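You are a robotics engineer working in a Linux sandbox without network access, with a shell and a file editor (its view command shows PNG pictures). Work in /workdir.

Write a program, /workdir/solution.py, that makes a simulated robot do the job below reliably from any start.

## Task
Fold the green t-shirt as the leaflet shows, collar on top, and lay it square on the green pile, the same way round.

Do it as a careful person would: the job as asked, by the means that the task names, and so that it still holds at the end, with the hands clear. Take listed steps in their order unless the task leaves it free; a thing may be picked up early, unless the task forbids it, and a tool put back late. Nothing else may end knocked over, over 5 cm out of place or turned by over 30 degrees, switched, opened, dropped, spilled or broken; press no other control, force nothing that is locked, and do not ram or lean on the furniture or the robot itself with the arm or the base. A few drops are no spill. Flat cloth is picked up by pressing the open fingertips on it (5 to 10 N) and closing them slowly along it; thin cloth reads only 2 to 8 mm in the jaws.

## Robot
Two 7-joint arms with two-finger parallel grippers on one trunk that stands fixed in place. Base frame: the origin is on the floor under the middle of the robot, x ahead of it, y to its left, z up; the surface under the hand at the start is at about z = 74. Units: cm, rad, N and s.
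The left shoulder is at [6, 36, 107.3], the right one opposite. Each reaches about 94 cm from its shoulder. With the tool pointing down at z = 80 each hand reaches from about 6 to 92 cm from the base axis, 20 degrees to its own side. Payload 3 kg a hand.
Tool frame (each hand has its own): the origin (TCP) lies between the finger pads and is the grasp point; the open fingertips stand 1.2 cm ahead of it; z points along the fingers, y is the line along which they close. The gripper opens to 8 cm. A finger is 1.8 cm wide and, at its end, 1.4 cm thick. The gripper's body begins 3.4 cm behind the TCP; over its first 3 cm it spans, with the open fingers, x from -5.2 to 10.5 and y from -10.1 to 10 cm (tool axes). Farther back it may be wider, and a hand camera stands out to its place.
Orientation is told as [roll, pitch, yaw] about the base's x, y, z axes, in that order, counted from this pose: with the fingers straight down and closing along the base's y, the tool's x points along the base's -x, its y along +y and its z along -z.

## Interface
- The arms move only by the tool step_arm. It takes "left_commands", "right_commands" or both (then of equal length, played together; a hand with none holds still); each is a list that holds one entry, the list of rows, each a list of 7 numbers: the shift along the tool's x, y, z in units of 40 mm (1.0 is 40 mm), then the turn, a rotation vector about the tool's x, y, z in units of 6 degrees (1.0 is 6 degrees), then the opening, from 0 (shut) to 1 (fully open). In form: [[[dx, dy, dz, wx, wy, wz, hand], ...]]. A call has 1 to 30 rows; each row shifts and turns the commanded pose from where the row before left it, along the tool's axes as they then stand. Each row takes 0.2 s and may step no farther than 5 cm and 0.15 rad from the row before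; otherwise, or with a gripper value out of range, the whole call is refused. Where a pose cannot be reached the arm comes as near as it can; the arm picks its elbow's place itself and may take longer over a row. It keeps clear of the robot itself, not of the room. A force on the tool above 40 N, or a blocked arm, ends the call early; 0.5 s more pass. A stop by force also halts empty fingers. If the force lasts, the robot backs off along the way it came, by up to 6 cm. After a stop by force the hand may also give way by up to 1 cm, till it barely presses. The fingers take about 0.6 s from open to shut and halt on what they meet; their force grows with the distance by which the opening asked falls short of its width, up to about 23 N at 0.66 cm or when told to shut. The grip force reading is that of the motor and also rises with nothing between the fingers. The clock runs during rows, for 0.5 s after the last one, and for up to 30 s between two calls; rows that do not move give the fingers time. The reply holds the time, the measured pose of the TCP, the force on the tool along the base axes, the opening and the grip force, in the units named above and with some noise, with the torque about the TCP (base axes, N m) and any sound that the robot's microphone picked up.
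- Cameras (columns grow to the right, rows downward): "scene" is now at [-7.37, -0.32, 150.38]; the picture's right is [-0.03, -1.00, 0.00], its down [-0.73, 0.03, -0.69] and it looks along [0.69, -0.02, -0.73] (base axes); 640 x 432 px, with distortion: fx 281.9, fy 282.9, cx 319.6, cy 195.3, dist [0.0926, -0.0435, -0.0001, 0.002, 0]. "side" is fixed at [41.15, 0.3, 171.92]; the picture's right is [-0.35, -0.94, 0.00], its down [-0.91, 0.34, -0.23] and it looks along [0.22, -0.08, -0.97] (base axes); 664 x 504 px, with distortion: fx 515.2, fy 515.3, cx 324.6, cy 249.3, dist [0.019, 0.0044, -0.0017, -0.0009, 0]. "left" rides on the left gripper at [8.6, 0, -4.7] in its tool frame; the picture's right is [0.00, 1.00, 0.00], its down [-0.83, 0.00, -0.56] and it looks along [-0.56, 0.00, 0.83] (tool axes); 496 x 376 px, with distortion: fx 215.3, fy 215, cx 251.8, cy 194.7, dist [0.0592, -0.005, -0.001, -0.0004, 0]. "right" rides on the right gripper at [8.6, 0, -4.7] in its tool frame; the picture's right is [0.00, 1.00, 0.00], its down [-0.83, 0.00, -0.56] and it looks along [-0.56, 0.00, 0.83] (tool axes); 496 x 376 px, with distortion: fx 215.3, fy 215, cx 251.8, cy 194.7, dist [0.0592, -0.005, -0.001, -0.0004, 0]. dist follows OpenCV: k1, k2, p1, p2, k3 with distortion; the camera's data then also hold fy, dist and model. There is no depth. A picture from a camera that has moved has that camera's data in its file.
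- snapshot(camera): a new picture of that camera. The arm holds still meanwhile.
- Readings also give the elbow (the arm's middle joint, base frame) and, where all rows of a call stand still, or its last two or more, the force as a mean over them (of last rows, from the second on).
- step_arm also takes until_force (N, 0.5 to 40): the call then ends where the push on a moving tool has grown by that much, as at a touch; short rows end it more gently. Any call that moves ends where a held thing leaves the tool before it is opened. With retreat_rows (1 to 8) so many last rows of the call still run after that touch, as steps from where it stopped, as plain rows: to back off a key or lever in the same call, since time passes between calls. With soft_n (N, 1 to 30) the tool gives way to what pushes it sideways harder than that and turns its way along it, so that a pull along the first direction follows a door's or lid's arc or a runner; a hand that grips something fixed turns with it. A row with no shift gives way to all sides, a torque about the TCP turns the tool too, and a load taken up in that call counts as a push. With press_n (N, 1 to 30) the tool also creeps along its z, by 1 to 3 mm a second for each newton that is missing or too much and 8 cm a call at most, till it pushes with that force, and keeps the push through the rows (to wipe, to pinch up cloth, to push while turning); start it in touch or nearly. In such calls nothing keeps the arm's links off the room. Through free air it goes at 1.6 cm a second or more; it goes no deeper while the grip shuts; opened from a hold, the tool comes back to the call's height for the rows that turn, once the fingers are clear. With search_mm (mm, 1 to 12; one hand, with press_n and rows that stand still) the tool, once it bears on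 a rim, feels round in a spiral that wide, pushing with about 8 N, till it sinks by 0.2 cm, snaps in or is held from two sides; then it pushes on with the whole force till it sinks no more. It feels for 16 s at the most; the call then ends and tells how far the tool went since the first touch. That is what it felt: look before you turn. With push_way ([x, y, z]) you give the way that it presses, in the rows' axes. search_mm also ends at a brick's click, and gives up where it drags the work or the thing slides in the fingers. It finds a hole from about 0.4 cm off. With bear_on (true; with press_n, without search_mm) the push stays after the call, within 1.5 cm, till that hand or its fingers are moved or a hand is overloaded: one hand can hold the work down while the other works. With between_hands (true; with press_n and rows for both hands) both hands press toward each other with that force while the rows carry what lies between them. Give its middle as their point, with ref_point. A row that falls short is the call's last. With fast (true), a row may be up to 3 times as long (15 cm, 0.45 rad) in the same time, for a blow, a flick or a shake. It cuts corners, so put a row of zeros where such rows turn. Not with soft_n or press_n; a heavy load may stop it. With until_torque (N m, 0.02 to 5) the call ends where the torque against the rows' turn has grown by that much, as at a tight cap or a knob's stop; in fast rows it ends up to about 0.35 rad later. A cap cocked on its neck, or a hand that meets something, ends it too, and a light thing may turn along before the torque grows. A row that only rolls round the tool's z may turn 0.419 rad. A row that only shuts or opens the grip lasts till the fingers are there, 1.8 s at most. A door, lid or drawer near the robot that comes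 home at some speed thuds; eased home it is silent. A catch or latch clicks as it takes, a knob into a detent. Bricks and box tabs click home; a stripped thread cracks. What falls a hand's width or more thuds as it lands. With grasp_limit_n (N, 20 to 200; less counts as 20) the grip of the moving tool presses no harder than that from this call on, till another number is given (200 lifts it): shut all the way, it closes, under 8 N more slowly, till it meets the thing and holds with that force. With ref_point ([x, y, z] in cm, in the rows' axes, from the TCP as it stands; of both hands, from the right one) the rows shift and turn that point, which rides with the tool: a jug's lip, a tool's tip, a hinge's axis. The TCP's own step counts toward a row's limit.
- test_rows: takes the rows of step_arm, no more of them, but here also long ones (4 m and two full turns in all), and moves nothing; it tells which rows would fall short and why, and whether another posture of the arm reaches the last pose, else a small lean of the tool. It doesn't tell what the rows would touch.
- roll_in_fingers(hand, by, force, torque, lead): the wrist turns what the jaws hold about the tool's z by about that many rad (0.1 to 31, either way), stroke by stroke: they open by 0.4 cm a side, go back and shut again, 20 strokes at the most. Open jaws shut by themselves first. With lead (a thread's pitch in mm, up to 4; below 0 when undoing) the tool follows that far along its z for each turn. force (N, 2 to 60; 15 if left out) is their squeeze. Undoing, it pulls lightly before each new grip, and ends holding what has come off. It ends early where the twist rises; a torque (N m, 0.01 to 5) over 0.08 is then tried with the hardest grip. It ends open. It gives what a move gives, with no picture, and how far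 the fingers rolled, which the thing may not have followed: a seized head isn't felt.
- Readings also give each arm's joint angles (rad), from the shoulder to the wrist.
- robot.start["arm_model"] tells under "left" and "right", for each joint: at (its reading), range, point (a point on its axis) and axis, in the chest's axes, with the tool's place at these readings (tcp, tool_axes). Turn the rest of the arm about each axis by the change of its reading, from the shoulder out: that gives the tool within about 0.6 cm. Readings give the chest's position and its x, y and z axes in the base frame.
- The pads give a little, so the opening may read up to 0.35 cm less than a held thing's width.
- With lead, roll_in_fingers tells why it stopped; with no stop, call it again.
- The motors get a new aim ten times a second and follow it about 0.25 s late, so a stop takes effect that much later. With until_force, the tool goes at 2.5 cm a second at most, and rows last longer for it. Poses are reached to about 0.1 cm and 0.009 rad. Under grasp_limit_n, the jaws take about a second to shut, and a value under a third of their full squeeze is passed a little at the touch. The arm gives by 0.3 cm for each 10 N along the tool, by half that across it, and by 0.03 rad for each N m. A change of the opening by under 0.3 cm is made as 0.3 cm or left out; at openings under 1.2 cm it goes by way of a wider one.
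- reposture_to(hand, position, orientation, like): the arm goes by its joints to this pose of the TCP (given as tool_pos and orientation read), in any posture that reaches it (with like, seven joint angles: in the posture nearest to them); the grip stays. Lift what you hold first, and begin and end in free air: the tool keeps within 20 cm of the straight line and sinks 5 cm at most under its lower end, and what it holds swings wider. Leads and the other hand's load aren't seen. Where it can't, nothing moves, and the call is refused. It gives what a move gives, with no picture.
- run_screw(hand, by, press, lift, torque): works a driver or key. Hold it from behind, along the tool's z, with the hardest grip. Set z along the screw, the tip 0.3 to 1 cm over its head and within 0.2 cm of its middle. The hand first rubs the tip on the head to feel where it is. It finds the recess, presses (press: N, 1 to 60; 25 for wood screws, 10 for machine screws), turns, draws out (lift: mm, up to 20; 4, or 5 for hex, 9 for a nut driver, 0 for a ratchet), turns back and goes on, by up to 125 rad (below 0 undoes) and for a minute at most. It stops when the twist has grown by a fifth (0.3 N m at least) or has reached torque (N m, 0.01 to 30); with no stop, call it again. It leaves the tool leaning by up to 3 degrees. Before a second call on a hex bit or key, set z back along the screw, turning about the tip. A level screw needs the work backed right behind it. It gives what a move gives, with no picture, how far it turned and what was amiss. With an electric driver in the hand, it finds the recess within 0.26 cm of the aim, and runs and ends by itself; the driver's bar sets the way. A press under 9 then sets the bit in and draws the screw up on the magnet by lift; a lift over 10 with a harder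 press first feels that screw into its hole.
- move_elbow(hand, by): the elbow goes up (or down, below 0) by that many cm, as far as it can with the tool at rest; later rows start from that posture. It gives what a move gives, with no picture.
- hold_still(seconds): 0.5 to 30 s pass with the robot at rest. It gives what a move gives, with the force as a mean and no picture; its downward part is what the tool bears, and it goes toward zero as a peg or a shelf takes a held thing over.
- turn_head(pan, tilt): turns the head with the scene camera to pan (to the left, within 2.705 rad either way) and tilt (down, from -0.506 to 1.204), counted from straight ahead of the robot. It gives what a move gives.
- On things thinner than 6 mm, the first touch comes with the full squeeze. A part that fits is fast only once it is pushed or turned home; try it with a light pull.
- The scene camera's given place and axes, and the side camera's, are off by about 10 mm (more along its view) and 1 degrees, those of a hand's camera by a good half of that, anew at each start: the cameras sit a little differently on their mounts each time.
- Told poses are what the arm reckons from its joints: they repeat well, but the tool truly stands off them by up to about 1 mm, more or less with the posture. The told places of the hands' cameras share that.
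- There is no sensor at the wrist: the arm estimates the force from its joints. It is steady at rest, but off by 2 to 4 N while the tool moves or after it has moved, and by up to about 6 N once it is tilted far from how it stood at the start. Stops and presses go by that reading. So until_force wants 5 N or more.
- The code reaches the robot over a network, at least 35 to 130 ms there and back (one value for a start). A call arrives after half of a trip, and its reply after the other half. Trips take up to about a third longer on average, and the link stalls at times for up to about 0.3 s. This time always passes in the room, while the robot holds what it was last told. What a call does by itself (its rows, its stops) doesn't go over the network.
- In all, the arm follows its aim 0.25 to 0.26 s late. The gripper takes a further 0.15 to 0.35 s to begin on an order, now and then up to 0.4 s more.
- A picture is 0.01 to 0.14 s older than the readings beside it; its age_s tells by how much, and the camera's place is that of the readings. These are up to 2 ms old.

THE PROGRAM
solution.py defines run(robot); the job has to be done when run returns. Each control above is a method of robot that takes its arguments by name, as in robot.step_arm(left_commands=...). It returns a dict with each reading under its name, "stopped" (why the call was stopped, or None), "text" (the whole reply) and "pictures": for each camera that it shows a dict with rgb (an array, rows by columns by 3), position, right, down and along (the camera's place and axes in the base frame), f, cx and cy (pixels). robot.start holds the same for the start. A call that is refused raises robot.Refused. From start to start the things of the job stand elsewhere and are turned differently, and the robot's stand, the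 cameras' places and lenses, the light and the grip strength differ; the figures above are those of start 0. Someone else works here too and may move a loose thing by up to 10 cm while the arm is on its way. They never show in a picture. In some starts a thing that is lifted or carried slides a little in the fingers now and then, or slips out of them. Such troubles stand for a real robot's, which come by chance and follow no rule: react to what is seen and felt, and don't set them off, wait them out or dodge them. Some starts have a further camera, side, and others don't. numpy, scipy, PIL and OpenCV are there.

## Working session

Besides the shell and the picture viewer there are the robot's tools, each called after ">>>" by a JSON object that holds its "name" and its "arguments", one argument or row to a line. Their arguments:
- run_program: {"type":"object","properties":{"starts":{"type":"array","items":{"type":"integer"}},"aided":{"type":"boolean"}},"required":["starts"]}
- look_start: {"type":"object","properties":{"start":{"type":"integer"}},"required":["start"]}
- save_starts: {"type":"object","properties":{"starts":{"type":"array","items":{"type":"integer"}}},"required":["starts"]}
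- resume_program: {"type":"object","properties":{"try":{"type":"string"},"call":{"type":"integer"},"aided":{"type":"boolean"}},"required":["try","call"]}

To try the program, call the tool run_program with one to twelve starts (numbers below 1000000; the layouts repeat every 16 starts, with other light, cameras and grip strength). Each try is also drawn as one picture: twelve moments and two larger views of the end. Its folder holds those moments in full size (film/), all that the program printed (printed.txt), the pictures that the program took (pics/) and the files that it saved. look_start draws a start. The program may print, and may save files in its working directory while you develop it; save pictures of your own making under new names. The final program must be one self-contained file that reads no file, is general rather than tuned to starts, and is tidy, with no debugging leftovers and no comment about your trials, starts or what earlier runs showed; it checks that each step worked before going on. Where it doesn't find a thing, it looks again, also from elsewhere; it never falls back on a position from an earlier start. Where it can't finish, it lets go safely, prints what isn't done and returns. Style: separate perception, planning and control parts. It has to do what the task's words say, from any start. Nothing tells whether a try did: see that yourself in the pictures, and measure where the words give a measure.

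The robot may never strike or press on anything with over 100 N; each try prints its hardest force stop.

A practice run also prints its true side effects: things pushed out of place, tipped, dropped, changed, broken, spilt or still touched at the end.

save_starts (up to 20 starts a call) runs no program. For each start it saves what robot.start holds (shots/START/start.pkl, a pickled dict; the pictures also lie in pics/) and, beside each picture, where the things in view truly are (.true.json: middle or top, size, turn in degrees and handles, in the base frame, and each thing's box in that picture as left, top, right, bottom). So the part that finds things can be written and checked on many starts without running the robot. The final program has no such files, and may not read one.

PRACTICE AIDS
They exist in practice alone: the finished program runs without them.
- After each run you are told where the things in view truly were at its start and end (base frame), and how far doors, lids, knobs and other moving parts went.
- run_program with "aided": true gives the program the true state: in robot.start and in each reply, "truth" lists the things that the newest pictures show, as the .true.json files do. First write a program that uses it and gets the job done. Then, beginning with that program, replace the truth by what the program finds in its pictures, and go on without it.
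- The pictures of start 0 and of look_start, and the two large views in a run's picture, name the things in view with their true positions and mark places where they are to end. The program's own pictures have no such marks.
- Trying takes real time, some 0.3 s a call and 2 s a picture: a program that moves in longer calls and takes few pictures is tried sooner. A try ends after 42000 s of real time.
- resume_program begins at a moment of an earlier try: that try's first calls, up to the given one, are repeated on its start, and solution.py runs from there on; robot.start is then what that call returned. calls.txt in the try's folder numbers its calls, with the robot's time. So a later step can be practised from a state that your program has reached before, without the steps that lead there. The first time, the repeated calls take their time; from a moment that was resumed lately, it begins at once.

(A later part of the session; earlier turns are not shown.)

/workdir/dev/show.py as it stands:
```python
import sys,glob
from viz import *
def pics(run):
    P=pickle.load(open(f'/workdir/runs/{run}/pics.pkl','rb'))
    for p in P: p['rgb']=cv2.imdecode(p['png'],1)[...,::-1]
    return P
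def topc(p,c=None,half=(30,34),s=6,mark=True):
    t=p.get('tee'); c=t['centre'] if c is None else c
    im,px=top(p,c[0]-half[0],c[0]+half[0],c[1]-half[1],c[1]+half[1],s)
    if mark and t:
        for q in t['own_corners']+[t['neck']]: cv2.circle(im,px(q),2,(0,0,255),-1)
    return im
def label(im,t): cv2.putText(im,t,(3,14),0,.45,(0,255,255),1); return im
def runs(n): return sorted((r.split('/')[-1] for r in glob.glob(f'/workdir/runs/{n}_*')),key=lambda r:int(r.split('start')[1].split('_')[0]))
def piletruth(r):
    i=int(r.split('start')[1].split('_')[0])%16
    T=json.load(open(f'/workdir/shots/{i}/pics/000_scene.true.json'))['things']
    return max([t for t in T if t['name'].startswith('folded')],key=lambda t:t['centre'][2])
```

```bash
cd /workdir; head -c 29000 src/e_job.py
```

```text
# ---------------------------------------------------------------- the job

class Job:
    """The steps of the job, each of which looks, acts and checks."""

    def __init__(self, robot):
        self.robot, self.arms, self.mounts = robot, Arms(robot), {}
        self.top = self.pile = self.first_sight = self.home = self.room = self.hem = self.pile_place = None
        self.laid = False

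    # ---- moving about and looking

    def view(self, camera):
        time.sleep(0.15)
        return View(self.robot.snapshot(camera=camera)['pictures'][camera], camera, self.mounts.get(camera))

    def raised(self, hand, z=TABLE + 13):
        pose = self.arms.pose(hand)
        return pose.shifted([0, 0, max(0, z - pose.p[2])])

    def fly(self, goals):
        """Takes empty hands to poses high over the table, by way of a better posture where one is needed."""
        ways = {}
        for hand, goal in goals.items():
            if distance(goal.p, self.arms.position(hand)) > 1 or self.arms.twisted(hand):
                clear = self.raised(hand, TABLE + 22)
                ways[hand] = [aloft(hand, clear.p + at(8 * unit(goal.p - clear.p)[:2], 0)), goal]
        if ways and any(self.arms.twisted(hand) for hand in ways):
            self.arms.attempt({hand: [self.raised(hand, TABLE + 20)] for hand in ways})
        elif not ways or not self.arms.attempt(ways, 60):
            return
        for hand in sorted(ways, key=lambda hand: -abs(goals[hand].p[1])):
            try:
                self.arms.reposture(hand, goals[hand])
            except self.robot.Refused:
                self.arms.attempt({hand: ways[hand]}, 40)

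    def clear_hands(self):
        self.fly({hand: parked(hand) for hand in HANDS})

    def look(self, hand, target, height=42):
        goals = {hand: viewpoint(hand, target, height)}
        if not self.arms.holds(other(hand)):
            goals[other(hand)] = parked(other(hand))
        self.fly(goals)
        return self.view(hand)

    def cloth(self, view, low, high, z):
        return Cloth(view, low, high, self.pile, self.room.leaflet, z)

    def see_cloth(self, hand, target, height=42, thickness=0.6):
        low, high = (max(self.room.near_edge - 12, 8), target[1] - 45), (target[0] + 35, target[1] + 45)
        return self.cloth(self.look(hand, target, height), low, high, TABLE + thickness)

    def see_spread(self, back=21):
        return self.see_cloth('left', self.hem - [back, 0])

    # ---- gripping

    def check_hold(self, hands):
        if not all(self.arms.holds(hand) for hand in hands):
            raise Trouble('the cloth is not between the fingers')

    def carry(self, ways, speed):
        self.arms.move(ways, speed)
        self.check_hold(ways)

    def let_go(self, hands):
        self.arms.grip(hands, 3)
        self.arms.attempt({hand: lifted_off(hand, self.arms.pose(hand)) for hand in hands}, 24)

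    def pinch(self, approaches):
        """Presses the open fingertips on the cloth and closes them; takes each hand's pose above and on the cloth.
        Returns whether every hand has got hold."""
        self.arms.move({hand: [self.raised(hand), above, grip.shifted([0, 0, 2.8])]
                        for hand, (above, grip) in approaches.items()})
        self.arms.move({hand: [grip] for hand, (_, grip) in approaches.items()}, 4.5)
        self.arms.grip(approaches, 0)
        if all(self.arms.holds(hand) for hand in approaches):
            return True
        self.let_go(approaches)
        return False

    def pinch_by_touch(self, hand, grip, start):
        """As pinch, for cloth of unknown thickness that is no higher than `start`."""
        self.arms.move({hand: [self.raised(hand), grip.shifted([0, 0, TABLE + 17 - grip.p[2]]),
                               grip.shifted([0, 0, start + FINGERTIP - grip.p[2]])]})
        self.arms.attempt({hand: [grip]}, 2.5, until_force=7)
        self.arms.grip([hand], 0)
        self.arms.move({hand: [self.arms.pose(hand).shifted([0, 0, 5])]}, 20)
        return self.arms.holds(hand)

    def set_down(self):
        """Lowers whatever the hands hold to the table, lets go and clears the hands."""
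        holding = [hand for hand in HANDS if self.arms.holds(hand)]
        if holding and self.hem is not None:
            ways = {}
            for hand in holding:
                p = self.arms.position(hand)
                place = [self.rope_x(), self.hem[1] + 10 * SIGN[hand] * len(holding)]
                ways[hand] = [aloft(hand, at(place, max(p[2], TABLE + 20))), aloft(hand, at(place, TABLE + 8))]
            self.arms.attempt(ways, 20)
        self.let_go(HANDS)
        self.clear_hands()

    # ---- getting to know the table

    def find_pile(self):
        self.clear_hands()
        for pan in (None, 0.0, -0.45, 0.45):
            if pan is not None:
                self.robot.turn_head(pan=pan, tilt=0.85)
            view = self.view('scene')
            try:
                return view, find_pile_roughly(view, PILE_TOP)
            except Trouble:
                continue
        raise Trouble('the pile is not to be seen')

    def survey(self):
        """Finds the pile, tunes the cameras on its print, and decides where to work."""
        self.mounts = {}
        overview, rough = self.find_pile()
        near, views = at(rough.world(3, 0), PILE_TOP), []
        for hand in ('right', 'left'):
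            for pose in calibration_poses(hand, near):
                self.fly({hand: pose, other(hand): parked(other(hand))})
                views.append(self.view(hand))
        self.mounts, self.top = calibrate([overview] + views, near)
        overview.remount(self.mounts['scene'])
        self.first_sight = measure_pile(self.look('right', near[:2], 38), near[:2], self.top)
        self.pile, self.home = self.first_sight[0], self.first_sight[0].origin
        self.room = Room(*find_table_edges(overview, self.home, TABLE), *find_leaflet(overview, TABLE))
        self.hem, self.pile_place = lay_out(self.room, self.pile, self.top)

    # ---- sliding the pile

    def see_pile(self):
        view = self.look('right', self.pile.origin, 38)
        if self.laid:
            rim = self.pile.local(measure_stack(view, self.pile, self.top)[0])
            self.pile = self.pile.moved_to(self.pile.world(*np.percentile(rim, [3, 97], axis=0).mean(0)))
        else:
            self.pile = follow_pile(view, self.pile, self.first_sight, self.top)

    def check_pile(self):
        """Looks at the pile again; if someone has moved it, that is where it belongs now."""
        before = self.pile.origin
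        self.see_pile()
        if distance(before, self.pile.origin) > 3:
            self.home = self.home + self.pile.origin - before
            self.pile_place = lay_out(self.room, self.pile, self.top)[1]

    def push_pile(self, goal):
        for (face, way, shift), hand in itertools.product(pushes(self.pile, goal), ('right', 'left')):
            for touch in pushing(hand, face, way, self.laid):
                ready, end = touch.shifted(at(-2.5 * way, 0)), touch.shifted(at(shift, 0))
                approach = [ready.shifted([0, 0, 14]), ready.shifted([0, 0, 2])]
                self.fly({other(hand): parked(other(hand))})
                if self.arms.can_follow({hand: approach + [touch, end]}):
                    self.arms.move({hand: approach})
                    self.arms.move({hand: [ready, touch, end]}, 9)
                    self.arms.attempt({hand: [end.shifted(at(-2.5 * way, 0.7)), end.shifted(at(-3.5 * way, 13))]}, 20)
                    self.pile = self.pile.moved_to(self.pile.origin + shift)
                    return
        raise Trouble('the pile cannot be pushed from any side')

    def slide_pile(self, goal, within):
        for _ in range(4):
            if distance(self.pile.origin, goal) < within:
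                return
            self.push_pile(goal)
            self.see_pile()
        if distance(self.pile.origin, goal) > within + 1:
            raise Trouble('the pile does not go where it is pushed')

    def make_room(self):
        if overlap(self.pile, self.pile.origin[None], self.hem[None]).max() > 1:
            self.slide_pile(self.pile_place, 2)

    # ---- step 1: spreading the shirt face down

    def rope_x(self):
        return float(np.clip(self.hem[0] - 20, 42, 52))

    def trail(self, height, length):
        """The left hand lets the shirt hang, then trails it leftward so that its lowest part lies out to the right."""
        start = np.array([self.rope_x(), self.hem[1] - 14])
        self.carry({'left': [self.raised('left', TABLE + 18), aloft('left', at(start, TABLE + height))]}, 40)
        self.arms.grip(['left'], 0)
        self.carry({'left': [aloft('left', at(start + [0, length], TABLE + max(6, height + 4 - length)))]}, 28)

    def find_heap(self):
        """The middle of the loose shirt and how high it may be there."""
        self.clear_hands()
        for pan in (None, 0.0, 0.5, -0.5):
            if pan is not None:
                self.robot.turn_head(pan=pan, tilt=0.85)
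            try:
                near = self.cloth(self.view('scene'), (self.room.near_edge, -70), (100, 70), TABLE + 3).middle()
            except Trouble:
                if self.laid:
                    return self.pile.origin, self.top + 7
            else:
                return self.cloth(self.look('left', near, 36), near - 25, near + 25, TABLE + 3).middle(), TABLE + 9
        raise Trouble('the shirt is not to be seen')

    def draw_out(self):
        """Takes the shirt anywhere and lays it out long, which brings one of its ends to light."""
        for depth in (TABLE + 4.4, PINCH_HEIGHT, PINCH_HEIGHT):
            place, height = self.find_heap()
            roomy = self.room.far_limit(place[1] - 12, place[1] + 12) > place[0] + 11
            if self.pinch_by_touch('left', pinching('left', place, -0.6 if roomy else 0, 8, depth), height):
                self.laid = False
                self.trail(46, 42)
                return self.arms.grip(['left'], 7)
        raise Trouble('the shirt cannot be picked up')

    def take_end(self, hand, way, near):
        """Pinches the part of the shirt that lies farthest along `way`, looking for it around `near`."""
        for _ in range(3):
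            tip = self.room.kept_clear(self.see_cloth(hand, np.array(near), 34).tip(unit(way)))
            if self.pinch_by_touch(hand, pinching(hand, tip, sideways(hand), 3.4, PINCH_HEIGHT - 0.2), TABLE + 3):
                return
        raise Trouble('an end of the shirt cannot be picked up')

    def stretch(self):
        """Holds the shirt up nearly taut between the hands and tells how it hangs."""
        def apart(half):
            return {hand: [aloft(hand, np.array([self.rope_x(), self.hem[1] + SIGN[hand] * half, TABLE + 45]))]
                    for hand in HANDS}

        self.carry(apart(14), 35)
        self.arms.attempt(apart(SLEEVE[1] - 1.7), 2.5, until_force=5)
        self.check_hold(HANDS)
        return Hanging(self.view('scene'), *map(self.arms.position, HANDS), self.pile, self.top)

    def lay_from_top(self, drop):
        sides = {hand: self.arms.position(hand)[1] - 0.4 * SIGN[hand] for hand in HANDS}
        self.carry({hand: top_lay(hand, self.room, self.hem, y, drop) for hand, y in sides.items()}, 22)

    def hang_by_sleeves(self):
        """Takes two ends of the shirt, then trades them for others till each hand has a sleeve,
        and lays the shirt down. Returns whether it got the sleeves."""
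        middle = self.rope_x(), self.hem[1] - 6
        self.take_end('left', (0, -1), middle)
        self.trail(56, 34)
        self.take_end('right', (-0.25, -1), middle)
        for trades_left in (3, 2, 1, 0):
            hanging = self.stretch()
            self.lay_from_top(max(hanging.drop, 25))
            if hanging.square or not trades_left:
                self.let_go(HANDS)
                return hanging.square
            hand = hanging.wrong_hand
            self.let_go([hand])
            self.take_end(hand, (1, 0.6 * SIGN[hand]), self.hem + [-12, 8 * SIGN[hand]])

    def hem_shape(self, cloth, straight):
        shape = cloth.shape(Frame(self.hem, (-1, 0)), straight)
        if abs(shape.width - SHIRT_WIDTH) > 4 or shape.axis[0] > -0.9 or abs(shape.skew) > 0.25:
            raise Trouble('the hem does not lie open')
        return shape

    def lay_from_hem(self, cloth):
        """Lifts the shirt by the corners of its hem and lays it down again, which smooths it."""
        shape = self.hem_shape(cloth, (2, 12))
        spots = {hand: self.room.kept_clear(shape.world(*shape.corner(-SIGN[hand], 0.6, 1.6))) for hand in HANDS}
        grips = {hand: pinching(hand, spot, sideways(hand, heading(-shape.axis)), 3.2) for hand, spot in spots.items()}
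        if self.pinch({hand: (grip.shifted([0, 0, 10]), grip) for hand, grip in grips.items()}):
            half = max(distance(*spots.values()), SHIRT_WIDTH - 3.4) / 2
            ways = {hand: hem_lay(hand, spot, self.hem, half) for hand, spot in spots.items()}
            self.carry({hand: way[0] for hand, way in ways.items()}, 30)
            self.carry({hand: way[1] for hand, way in ways.items()}, 22)
            self.let_go(HANDS)

    def is_smooth(self, shape):
        seen_length = min(SHIRT_LENGTH, shape.origin[0] - self.room.near_edge + 1)
        return (abs(shape.width - SHIRT_WIDTH) < 1.6 and shape.scatter < 0.9 and abs(shape.skew) < 0.06
                and shape.length > seen_length - 2
                and all(abs(shape.outermost(s, 22)[1]) > SHIRT_WIDTH / 2 + 2.3 for s in (1, -1)))

    def spread(self):
        """Returns the outline of the shirt once it lies smooth and face down with its collar toward the robot."""
        self.draw_out()
        for _ in range(3):
            if not self.hang_by_sleeves():
                continue
            cloth = self.see_spread()
            for _ in range(4):
                self.lay_from_hem(cloth)
                cloth = self.see_spread()
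                if cloth.shows_print:
                    break
                shape = self.hem_shape(cloth, (3, 20))
                if self.is_smooth(shape):
                    return shape
        raise Trouble('the shirt does not come to lie smooth and face down')

    # ---- steps 2 and 3: sides and sleeves in, hem up

    def turn_edge(self, plan, shape, straight, speed):
        """Pinches and turns over an edge as `plan` has it for the shirt's outline; looks again after a miss."""
        for _ in range(3):
            ways = plan(shape)
            if self.pinch({hand: way[:2] for hand, way in ways.items()}):
                self.carry({hand: way[2:] for hand, way in ways.items()}, speed)
                return self.let_go(HANDS)
            shape = self.see_spread().shape(shape, straight)
        raise Trouble('an edge of the shirt cannot be picked up')

    def fold_side(self, shape, hem_hand, width, last_height):
        """Folds in the side of the given hand, with its sleeve, so that `width` is left."""
        s = -SIGN[hem_hand]

        def plan(shape):
            line = s * (width + FOLD_LOSS - shape.width / 2)
            u, v = shape.outermost(s, 22)
            on_table = shape.world(u, v)[0] - self.room.near_edge - 1.2
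            spots = {hem_hand: shape.corner(s, 1.7, 0.7),
                     other(hem_hand): (u, v - s * 0.9) if on_table > 0 else (u + on_table, shape.side(s, u + on_table) - s * 0.9)}
            return {hand: side_fold(hand, shape.world(u, v), shape.world(u, 2 * line - v), heading(-shape.axis),
                                    hand == hem_hand, TABLE + 2.1 if hand == hem_hand else last_height)
                    for hand, (u, v) in spots.items()}

        self.turn_edge(plan, shape, (3, 20), 20)
        shape = self.see_spread().shape(shape, (3, 20))
        if abs(shape.width - width) > 1.8 or abs(shape.outermost(s, 0)[1]) > shape.width / 2 + 1.8:
            raise Trouble('a side of the shirt is not folded in neatly')
        return shape

    def fold_hem(self, strip):
        line = SHIRT_LENGTH - self.pile.length - 1.0

        def plan(shape):
            ways = {}
            for hand in HANDS:
                u, v = shape.local(self.room.kept_clear(shape.world(*shape.corner(-SIGN[hand], 0.8, 1.9))))
                v = np.sign(v) * max(abs(v), 7)
                ways[hand] = hem_fold(hand, shape.world(u, v), shape.world(2 * line - u, v), heading(-shape.axis))
            return ways

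        self.turn_edge(plan, strip, (3, 20), 23)
        packet = self.see_packet(strip)
        if abs(packet.width - self.pile.width - 0.5) > 2 or abs(strip.local(packet.origin)[0] - line - 1) > 2.2:
            raise Trouble('the hem is not folded up neatly')
        return packet

    def see_packet(self, guess):
        return self.see_cloth('left', self.hem - [29, 0], 34, 2.0).shape(guess, (2.5, 13))

    # ---- step 4: turning it over on to the pile

    def turn_over(self, packet):
        self.check_pile()
        self.slide_pile(self.pile_place, 1.5)
        self.clear_hands()
        half = max(packet.width / 2 - 1.4, 7.3)
        for _ in range(3):
            ways = {hand: packet_pick(hand, packet, half) for hand in HANDS}
            if self.pinch({hand: way[:2] for hand, way in ways.items()}):
                break
            packet = self.see_packet(packet)
        else:
            raise Trouble('the folded shirt cannot be picked up')
        self.carry({hand: way[2:] for hand, way in ways.items()}, 23)
        ways = {hand: packet_lay(hand, self.pile, self.top, half) for hand in HANDS}
        self.laid = True
        self.carry({hand: lay[:1] for hand, (lay, _) in ways.items()}, 23)
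        self.arms.grip(HANDS, 0)
        self.carry({hand: lay[1:] for hand, (lay, _) in ways.items()}, 15)
        self.arms.grip(HANDS, 3)
        self.arms.attempt({hand: off for hand, (_, off) in ways.items()}, 20)

    def check_stack(self):
        rim, shows_print = measure_stack(self.look('right', self.pile.origin, 42), self.pile, self.top)
        sticks_out = (np.abs(self.pile.local(rim)) - [self.pile.length / 2, self.pile.width / 2]).max()
        if not shows_print or sticks_out > 3.5:
            raise Trouble('the shirt does not lie square on the pile')

    def fold_and_stack(self):
        self.make_room()
        width = self.pile.width + 1.0
        shape = self.spread()
        shape = self.fold_side(shape, 'right', (shape.width + width) / 2, TABLE + 2.4)
        strip = self.fold_side(shape, 'left', width, TABLE + 3.2)
        self.turn_over(self.fold_hem(strip))
        self.check_stack()

    def persist(self, step, tries, undone):
        """Runs a step until it succeeds, clearing the hands after each failure. Returns whether it did."""
        for _ in range(tries):
            try:
                step()
                return True
            except (Trouble, self.robot.Refused) as trouble:
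                print(f'{step.__name__}: {trouble}')
                try:
                    self.set_down()
                except (Trouble, self.robot.Refused):
                    break
        print(f'Not done: {undone}.')
        return False

    def put_pile_back(self):
        self.slide_pile(self.home, 2.2)


def run(robot):
    job = Job(robot)
    if job.persist(job.survey, 3, 'the shirt is not folded, as the pile or the leaflet was not found'):
        job.persist(job.fold_and_stack, 4, 'the shirt does not lie neatly folded on the pile')
        job.persist(job.put_pile_back, 2, 'the pile is not back in its place')
    job.persist(job.clear_hands, 1, 'the hands are not clear')
```

```bash
cd /workdir; cat src/b_per.py
```

```text
# ---------------------------------------------------------------- perception

class View:
    """A picture and its camera, corrected by the error of the camera's mount."""

    def __init__(self, picture, camera, mount=None):
        self.picture, self.camera = picture, camera
        self.told_axes = np.array([picture['right'], picture['down'], picture['along']], float).T
        self.remount(np.zeros(6) if mount is None else mount)

    def remount(self, mount):
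        self.place = np.array(self.picture['position'], float) + self.told_axes @ mount[:3]
        self.axes = self.told_axes @ spin(mount[3:])

    def project(self, points):
        lens = self.picture
        q = (np.asarray(points, float) - self.place) @ self.axes
        depth = np.maximum(q[..., 2], 1e-3)
        x, y = q[..., 0] / depth, q[..., 1] / depth
        k1, k2, p1, p2, k3 = lens['dist']
        outside = x * x + y * y > 2.6
        r2 = np.minimum(x * x + y * y, 2.6)
        gain = 1 + r2 * (k1 + r2 * (k2 + r2 * k3))
        u = lens['f'] * (x * gain + 2 * p1 * x * y + p2 * (r2 + 2 * x * x)) + lens['cx']
        v = lens['fy'] * (y * gain + 2 * p2 * x * y + p1 * (r2 + 2 * y * y)) + lens['cy']
        return np.clip(np.stack([np.where(outside, -1e3, u), v], -1), -1e4, 1e4)

    def sample(self, points):
        rgb = np.ascontiguousarray(self.picture['rgb'])
        u, v = np.moveaxis(self.project(points).astype(np.float32), -1, 0)
        seen = (u > 1) & (u < rgb.shape[1] - 2) & (v > 1) & (v < rgb.shape[0] - 2)
        return cv2.remap(rgb, u, v, cv2.INTER_LINEAR).astype(np.float32), seen


class Chart:
    """A view resampled on the level plane at `depth`, or on the upright plane x = `depth`."""

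    def __init__(self, view, low, high, depth, cell=0.2, upright=False, least_green=0.06):
        self.cell = cell
        a, b = np.meshgrid(np.arange(low[0], high[0], cell), np.arange(low[1], high[1], cell), indexing='ij')
        self.xy = np.stack([a, b], -1)
        self.rgb, self.seen = view.sample(np.insert(self.xy, 0 if upright else 2, depth, axis=-1))
        red, green, blue = np.moveaxis(cv2.GaussianBlur(self.rgb, (0, 0), 0.6), -1, 0)
        greenness = (green - red) / (green + red + 8)
        sure = (greenness > 0.15) & (green > blue) & self.seen
        rest = self.seen & ~sure
        level = (np.median(greenness[sure]) + np.median(greenness[rest])) / 2 if sure.any() and rest.any() else 0.15
        self.green = (greenness > np.clip(level, least_green, 0.17)) & (green > 0.98 * blue) & self.seen
        pale = np.minimum(red, green)
        self.yellow = (pale - blue > np.minimum(0.42 * pale, 55)) & (red > 0.85 * green) & (green > 0.68 * red) & self.seen

    def cells(self, length):
        return int(round(length / self.cell))

    def area(self, mask):
        return float(mask.sum()) * self.cell ** 2

    def middle(self, mask):
        return self.xy[mask].mean(0)

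    def blobs(self, mask, least):
        """The connected parts of a mask that cover `least` cm2 or more, largest first."""
        _, labels, stats, _ = cv2.connectedComponentsWithStats(mask.astype(np.uint8), connectivity=4)
        areas = stats[1:, cv2.CC_STAT_AREA] * self.cell ** 2
        return [labels == k + 1 for k in np.argsort(-areas) if areas[k] >= least]

    def rim(self, mask):
        outline = max(contours(mask), key=len)[:, 0]
        return self.xy[outline[:, 1], outline[:, 0]]

    def covers(self, points):
        """Which cells lie within the convex hull of these points."""
        cells = np.round((np.asarray(points) - self.xy[0, 0]) / self.cell).astype(np.int32)
        mask = np.zeros(self.seen.shape, np.uint8)
        return cv2.fillConvexPoly(mask, cv2.convexHull(np.ascontiguousarray(cells[:, ::-1])), 1) > 0


def contours(mask):
    return cv2.findContours(mask.astype(np.uint8), cv2.RETR_EXTERNAL, cv2.CHAIN_APPROX_NONE)[0]


def filled(mask):
    return cv2.drawContours(np.zeros(mask.shape, np.uint8), contours(mask), -1, 1, -1) > 0


def grown(mask, cells):
    disc = cv2.getStructuringElement(cv2.MORPH_ELLIPSE, (2 * abs(cells) + 1,) * 2)
    return (cv2.dilate if cells > 0 else cv2.erode)(mask.astype(np.uint8), disc) > 0


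def fit_line(x, y):
    """The line (slope, offset) that most of the points follow, and their scatter about it."""
    if len(x) < 8 or np.ptp(x) < 2:
        raise Trouble('an edge of the shirt is not to be seen')
    weight = np.ones(len(x))
    for _ in range(5):
        line = np.polyfit(x, y, 1, w=weight)
        miss = y - np.polyval(line, x)
        weight = 1 / np.sqrt(1 + (miss / 0.3) ** 2)
    return line, float(np.percentile(np.abs(miss), 90))


class Shape(Frame):
    """An outline with one square end and two sides that are straight for a stretch of u.
    u runs from that end, v from the middle between the sides; the given frame is a first guess."""

    def __init__(self, points, origin, axis, straight):
        super().__init__(origin, axis)
        u, v = self.local(points).T
        near = u < u.min() + 12
        middle = (v[near].min() + v[near].max()) / 2
        end = near & (np.abs(v - middle) < 0.3 * np.ptp(v[near]))
        (slope, start), _ = fit_line(v[end] - middle, u[end])
        self.origin, self.axis = self.world(start, middle), along(heading(self.axis) - np.arctan(slope))
        for _ in range(4):
            u, v = self.local(points).T
            body = (u > straight[0]) & (u < straight[1])
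            (left, left_scatter), (right, right_scatter) = (fit_line(u[body & (v * s > 0)], v[body & (v * s > 0)])
                                                            for s in (1, -1))
            self.width = float(np.polyval(left - right, np.mean(straight)))
            end = (u < 7) & (np.abs(v) < self.width / 2 - 2.5)
            (self.skew, start), end_scatter = fit_line(v[end], u[end])
            self.scatter = max(left_scatter, right_scatter, end_scatter)
            slope, offset = (left + right) / 2
            self.origin, self.axis = self.world(start, offset), along(heading(self.axis) + np.arctan(slope))
        self.u, self.v = self.local(points).T
        self.length = float(self.u[np.abs(self.v) < 8].max(initial=0))

    def _share(self, values, percent):
        if not len(values):
            raise Trouble('a corner of the shirt is not to be seen')
        return float(np.percentile(values, percent))

    def side(self, s, u):
        """v of the outline at u, on the side whose sign is s."""
        return s * self._share(s * self.v[(np.abs(self.u - u) < 0.9) & (self.v * s > 0)], 95)

    def foot(self, v):
        """u of the square end at v."""
        return self._share(self.u[(np.abs(self.v - v) < 0.9) & (self.u < 12)], 20)

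    def corner(self, s, from_end, from_side):
        """(u, v) of a point just inside a corner of the square end."""
        v = self.side(s, self.foot(s * (self.width / 2 - 3)) + 2) - s * from_side
        return self.foot(v - s * max(0, 2 - from_side)) + from_end, v

    def outermost(self, s, start):
        """(u, v) of the outline's widest bulge on side s, beyond u = start."""
        reach = np.where(self.u > start, self.v * s, -99)
        best = reach > reach.max() - 1.2
        return float(np.median(self.u[best])), s * float(np.median(reach[best]))


class Cloth:
    """The loose shirt as a view shows it on the table, with the pile left out."""

    def __init__(self, view, low, high, pile, leaflet, z):
        wide = view.camera == 'scene'
        self.chart = chart = Chart(view, low, high, z, 0.5 if wide else 0.2, least_green=0.14 if wide else 0.06)
        apart = ~grown(chart.covers(pile.corners()), chart.cells(3 if wide else 1.2)) & (leaflet.local(chart.xy)[..., 0] < 6)
        blobs = chart.blobs(grown(grown(chart.green, 2), -2) & apart, 100)
        if not blobs:
            raise Trouble('the shirt is not to be seen')
        self.mask = filled(blobs[0])
        self.rim, self.area = chart.rim(self.mask), chart.area(self.mask)
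        self.shows_print = chart.area(grown(self.mask & ~blobs[0], -1)) > 12

    def _depth(self):
        return cv2.distanceTransform(self.mask.astype(np.uint8), cv2.DIST_L2, 5) * self.chart.cell

    def middle(self):
        depth = self._depth()
        return self.chart.middle(depth > 0.85 * depth.max())

    def tip(self, way):
        """A place to pinch just inside the part that lies farthest along `way`."""
        points = self.chart.xy[self._depth() > 1.1]
        return points[np.argmax(points @ way)]

    def shape(self, guess, straight):
        return Shape(self.rim, guess.origin, guess.axis, straight)


class Hanging:
    """How the shirt hangs between two hands. Only by its sleeves does it hang square; otherwise
    a free sleeve hangs low on the side of the hand that has the wrong part."""

    def __init__(self, view, left, right, pile, top):
        x = (left[0] + right[0]) / 2
        chart = Chart(view, (right[1], TABLE + 3), (left[1], left[2] - 3), x, 0.4, True, 0.13)
        rays = np.array([at(corner, z) for corner in pile.corners() for z in (TABLE, top)]) - view.place
        before_pile = chart.covers((view.place + rays * (x - view.place[0]) / rays[:, :1])[:, 1:])
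        blobs = chart.blobs(grown(grown(chart.green, 1), -1) & ~grown(before_pile, 3), 100)
        held = [blob for blob in blobs if blob[:, -8:].any()]
        if not held:
            raise Trouble('the shirt is not to be seen between the hands')
        drops = np.where(held[0], left[2] - chart.xy[..., 1], 0).max(1)
        self.drop = float(np.percentile(drops, 95))
        level = (drops > self.drop - 5).sum() * chart.cell
        self.square = left[1] - right[1] > SHIRT_WIDTH + 8 and self.drop > 0.66 * SHIRT_LENGTH and level > 0.8 * SHIRT_WIDTH
        places = np.linspace(-1, 1, len(drops))
        leftward = places[drops >= self.drop].mean() + 1.5 * np.average(places, weights=drops ** 3)
        self.wrong_hand = 'left' if leftward > 0 else 'right'


def print_marks(view, near, z):
    """Three marks of a shirt's print near a place: the sun, and the white part's left and right end."""
    chart = Chart(view, near - 22, near + 22, z)
    blue = chart.rgb[..., 2]
    body = filled(grown(grown(chart.green, 5), -5))
    for sun in chart.blobs(chart.yellow & grown(body, -4), 6):
        middle = chart.middle(sun)
        close = (distance(chart.xy, middle) < 14.5) & body
        base, bright = np.median(blue[chart.green & close]), np.percentile(blue[close], 93)
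        weight = np.clip((blue - base) / max(bright - base, 1) * 2.5 - 0.75, 0, 1) * close
        parts = chart.blobs(weight > 0.5, 3)
        if chart.area(sun) > 20 or bright < 1.4 * base or not parts:
            continue
        white = np.any(parts, axis=0)
        if not 35 < chart.area(white) < 110 or not chart.seen[grown(white | sun, 3)].all():
            continue
        white = grown(white, 2)
        centre = np.average(chart.xy[white], 0, weight[white])
        spread, axes = np.linalg.eigh(np.cov(chart.xy[white].T, aweights=weight[white]))
        arm = axes[:, 1] * np.sqrt(spread[1]) * np.sign(across(middle - centre) @ axes[:, 1])
        return np.array([middle, centre + arm, centre - arm])
    return None


def print_frame(marks):
    """The print's own axes: u points to the collar."""
    return Frame(marks.mean(0), across(marks[2] - marks[1]))


def calibrate(views, near):
    """Each camera's mount error and the height of the pile, such that all views agree on where its print is."""
    cameras = sorted({view.camera for view in views})
    scale = np.concatenate([np.repeat([1.0, 0.017] if c == 'scene' else [0.55, 0.01], 3) for c in cameras])
    found = [(view, print_marks(view, near[:2], near[2])) for view in views]
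    found = [(view, marks) for view, marks in found if marks is not None]
    if any(sum(view.camera == hand for view, _ in found) < 2 for hand in HANDS):
        raise Trouble('the print on the pile was not seen often enough')
    pixels = [view.project(np.insert(marks, 2, near[2], axis=1)) for view, marks in found]

    def mounts(x):
        return dict(zip(cameras, (x[7:] * scale).reshape(-1, 6)))

    def misfit(x):
        marks, errors, mount = np.insert(x[:6].reshape(3, 2), 2, x[6], axis=1), [x[7:], [x[6] - near[2]]], mounts(x)
        for (view, _), seen in zip(found, pixels):
            view.remount(mount[view.camera])
            error = view.project(marks) - seen
            errors += [error.mean(0) / 0.5, (error - error.mean(0)).ravel() / 0.35]
        return np.concatenate(errors)

    first = np.r_[np.median([marks for _, marks in found], 0).ravel(), near[2], np.zeros(len(scale))]
    best = least_squares(misfit, first, loss='soft_l1', f_scale=2.0, max_nfev=15).x
    return mounts(best), float(best[6])


def find_pile_roughly(view, z):
    """Where the pile's print is, from a view of the whole table."""
    chart = Chart(view, (15, -75), (100, 75), z, 0.4, least_green=0.14)
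    for sun in chart.blobs(chart.yellow & filled(grown(grown(chart.green, 3), -3)), 4):
        marks = print_marks(view, chart.middle(sun), z)
        if marks is not None:
            return print_frame(marks)
    raise Trouble('the pile is not to be seen')


def find_print(view, near, top):
    marks = print_marks(view, near, top)
    if marks is None:
        raise Trouble('the pile is not where it was')
    return print_frame(marks)


def measure_pile(view, near, top):
    """The pile's top shirt and its print, from a view from above."""
    frame = find_print(view, near, top)
    chart = Chart(view, frame.origin - 22, frame.origin + 22, top - 1)
    u, v = np.moveaxis(frame.local(chart.xy), -1, 0)
    body = filled(grown(grown(chart.green & (np.abs(v) < 14) & (np.abs(u - 4) < 16), 3), -3))
    shape = Shape(chart.rim(chart.blobs(body, 0)[0]), frame.world(-6, 0), frame.axis, (2.5, 18))
    if shape.scatter > 1.5 or not 15 < shape.width < shape.length < 28:
        raise Trouble('the edges of the pile are not to be seen')
    return Pile(shape.world(shape.length / 2, 0), shape.axis, shape.length, shape.width), frame


def follow_pile(view, pile, first, top):
    """The pile as it stands now, going by its print; `first` is what measure_pile found."""
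    (measured, before), now = first, find_print(view, pile.origin, top)
    origin = now.carried(measured.origin, before)
    return pile.moved_to(origin, now.carried(measured.world(1, 0), before) - origin)


def measure_stack(view, pile, top):
    """The outline of the pile with the shirt on it, and whether the shirt's print shows."""
    chart = Chart(view, pile.origin - 26, pile.origin + 26, top + 1)
    blobs = chart.blobs(filled(grown(grown(chart.green, 3), -3)), 150)
    if not blobs:
        raise Trouble('the pile is not where it was')
    return chart.rim(blobs[0]), print_marks(view, pile.origin, top + 2) is not None


def find_leaflet(view, z):
    """The foot of the leaflet as a frame (u points behind it), and half its width."""
    chart = Chart(view, (45, -75), (125, 75), z, 0.5)
    blue = chart.rgb[..., 2]
    white = (blue > 1.5 * np.median(blue[chart.seen])) | (blue > 215)
    for sheet in chart.blobs(grown(grown(white & chart.seen, 2), -2), 400):
        if chart.area(chart.covers(chart.xy[sheet]) & chart.green) < 60:
            continue
        outline = cv2.approxPolyDP(cv2.convexHull(chart.rim(sheet).astype(np.float32)), 1.5, True)[:, 0]
        sides = [(a, b) for a, b in zip(outline, np.roll(outline, 1, 0))
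                 if abs(b[1] - a[1]) > max(25, abs(b[0] - a[0]))]
        if sides:
            a, b = sorted(min(sides, key=lambda side: side[0][0] + side[1][0]), key=lambda p: p[1])
            return Frame((a + b) / 2, across(a - b)), float(distance(a, b)) / 2
    raise Trouble('the leaflet is not to be seen')


def find_table_edges(view, pile, z):
    """x of the table's near edge and y of its right edge, where it turns dark."""
    chart = Chart(view, (8, -85), (pile[0] + 22, 25), z, 0.5)
    x, y = chart.xy[:, 0, 0], chart.xy[0, :, 1]
    light = np.ma.masked_array(chart.rgb[..., 0], ~chart.seen | grown(filled(chart.green), 4))
    wood = np.ma.median(light[x > pile[0] - 8])
    rows = np.ma.median(light[:, y > -20], axis=1).filled(wood)
    near = max(x[(rows < 0.6 * wood) & (x < pile[0])], default=x[0])
    columns = np.ma.median(light[x > near + 8], axis=0).filled(0)
    return float(near), float(max(y[(columns < 0.55 * wood) & (y < pile[1] - 8)], default=y[0]))
```

```bash
cd /workdir; ls; ls dev; cat dev/ed.py dev/sm.py
```

```text
__pycache__
dev
pics
runs
shots
solution.py
src
src_016
src_020
start0
ctl.py
devlog.py
e1.py
e10.py
e11.py
e2.py
e3.py
e4.py
e5.py
e6.py
e6lib.py
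e7.py
e8.py
e9.py
ed.py
ev.py
exlib.py
fake.py
fs.py
kin0.py
lib.py
lib0.py
mk.sh
p1.py
p2.py
p3.py
p4.py
per.py
per2.py
pk.py
show.py
sl.py
sm.py
t.py
t10.py
t11.py
t12.py
t13.py
t2.py
t3.py
t4.py
t5.py
t6.py
t7.py
t8.py
t9.py
v1.py
viz.py
vp.py
x1.py
zdev.py
A,B,C,D,E=[f'/workdir/src/{n}.py' for n in('a_head','b_per','c_plan','d_ctl','e_job')]
def sub(path, old, new):
    s=open(path).read()
    assert s.count(old)==1, (path, old, s.count(old))
    open(path,'w').write(s.replace(old,new))
def between(path,a,b,new):
    s=open(path).read(); i=s.index(a); j=s.index(b,i) if b else len(s)
    open(path,'w').write(s[:i]+new+s[j:])
import sys,re
from show import runs
def short(l):
    l=l.strip()
    m=re.match(r'#(\d+) \S+ clk(\S+) \[(\S*)\].*STOP (.*)',l)
    if m:
        if 'as much as was asked' in m[4]: return None
        return f"#{m[1]} STOP[{m[3].split('/')[-1]}] {'40N' if '40 N' in m[4] else m[4][15:75]}"
    if l.startswith('!!'): return l[:60]
    if l.startswith('TEXT'):
        m=re.search(r'(left|right) hand out.*\(row \d+: ([^;]*); short by ([\d.]+)',l); return f"short {m[1][0]} {m[2][-18:]} {m[3]}" if m else l[:80]
    if 'hanging_outline' in l: return 'hang'+l.split('outline')[1].replace("'",'').replace('True','T').replace('False','F').replace(' ','')
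    if '>> shape' in l and len(sys.argv)>2: return '\n   '+l[15:].replace('  ',' ')
    if '>> is_smooth' in l: return 'sm'+l.split()[-1][0]
    if 'EXC' in l or 'Error' in l or 'REFUSED' in l: return l[:200]
    if '>> lay_out' in l: return l[11:].replace("'",'').replace('.0','')
for r in runs(sys.argv[1]):
    if len(sys.argv)>2 and sys.argv[2]!='a' and r.split('start')[1] not in sys.argv[2:]: continue
    print(r[4:],' | '.join(filter(None,map(short,open(f'../runs/{r}/log.txt')))))
```

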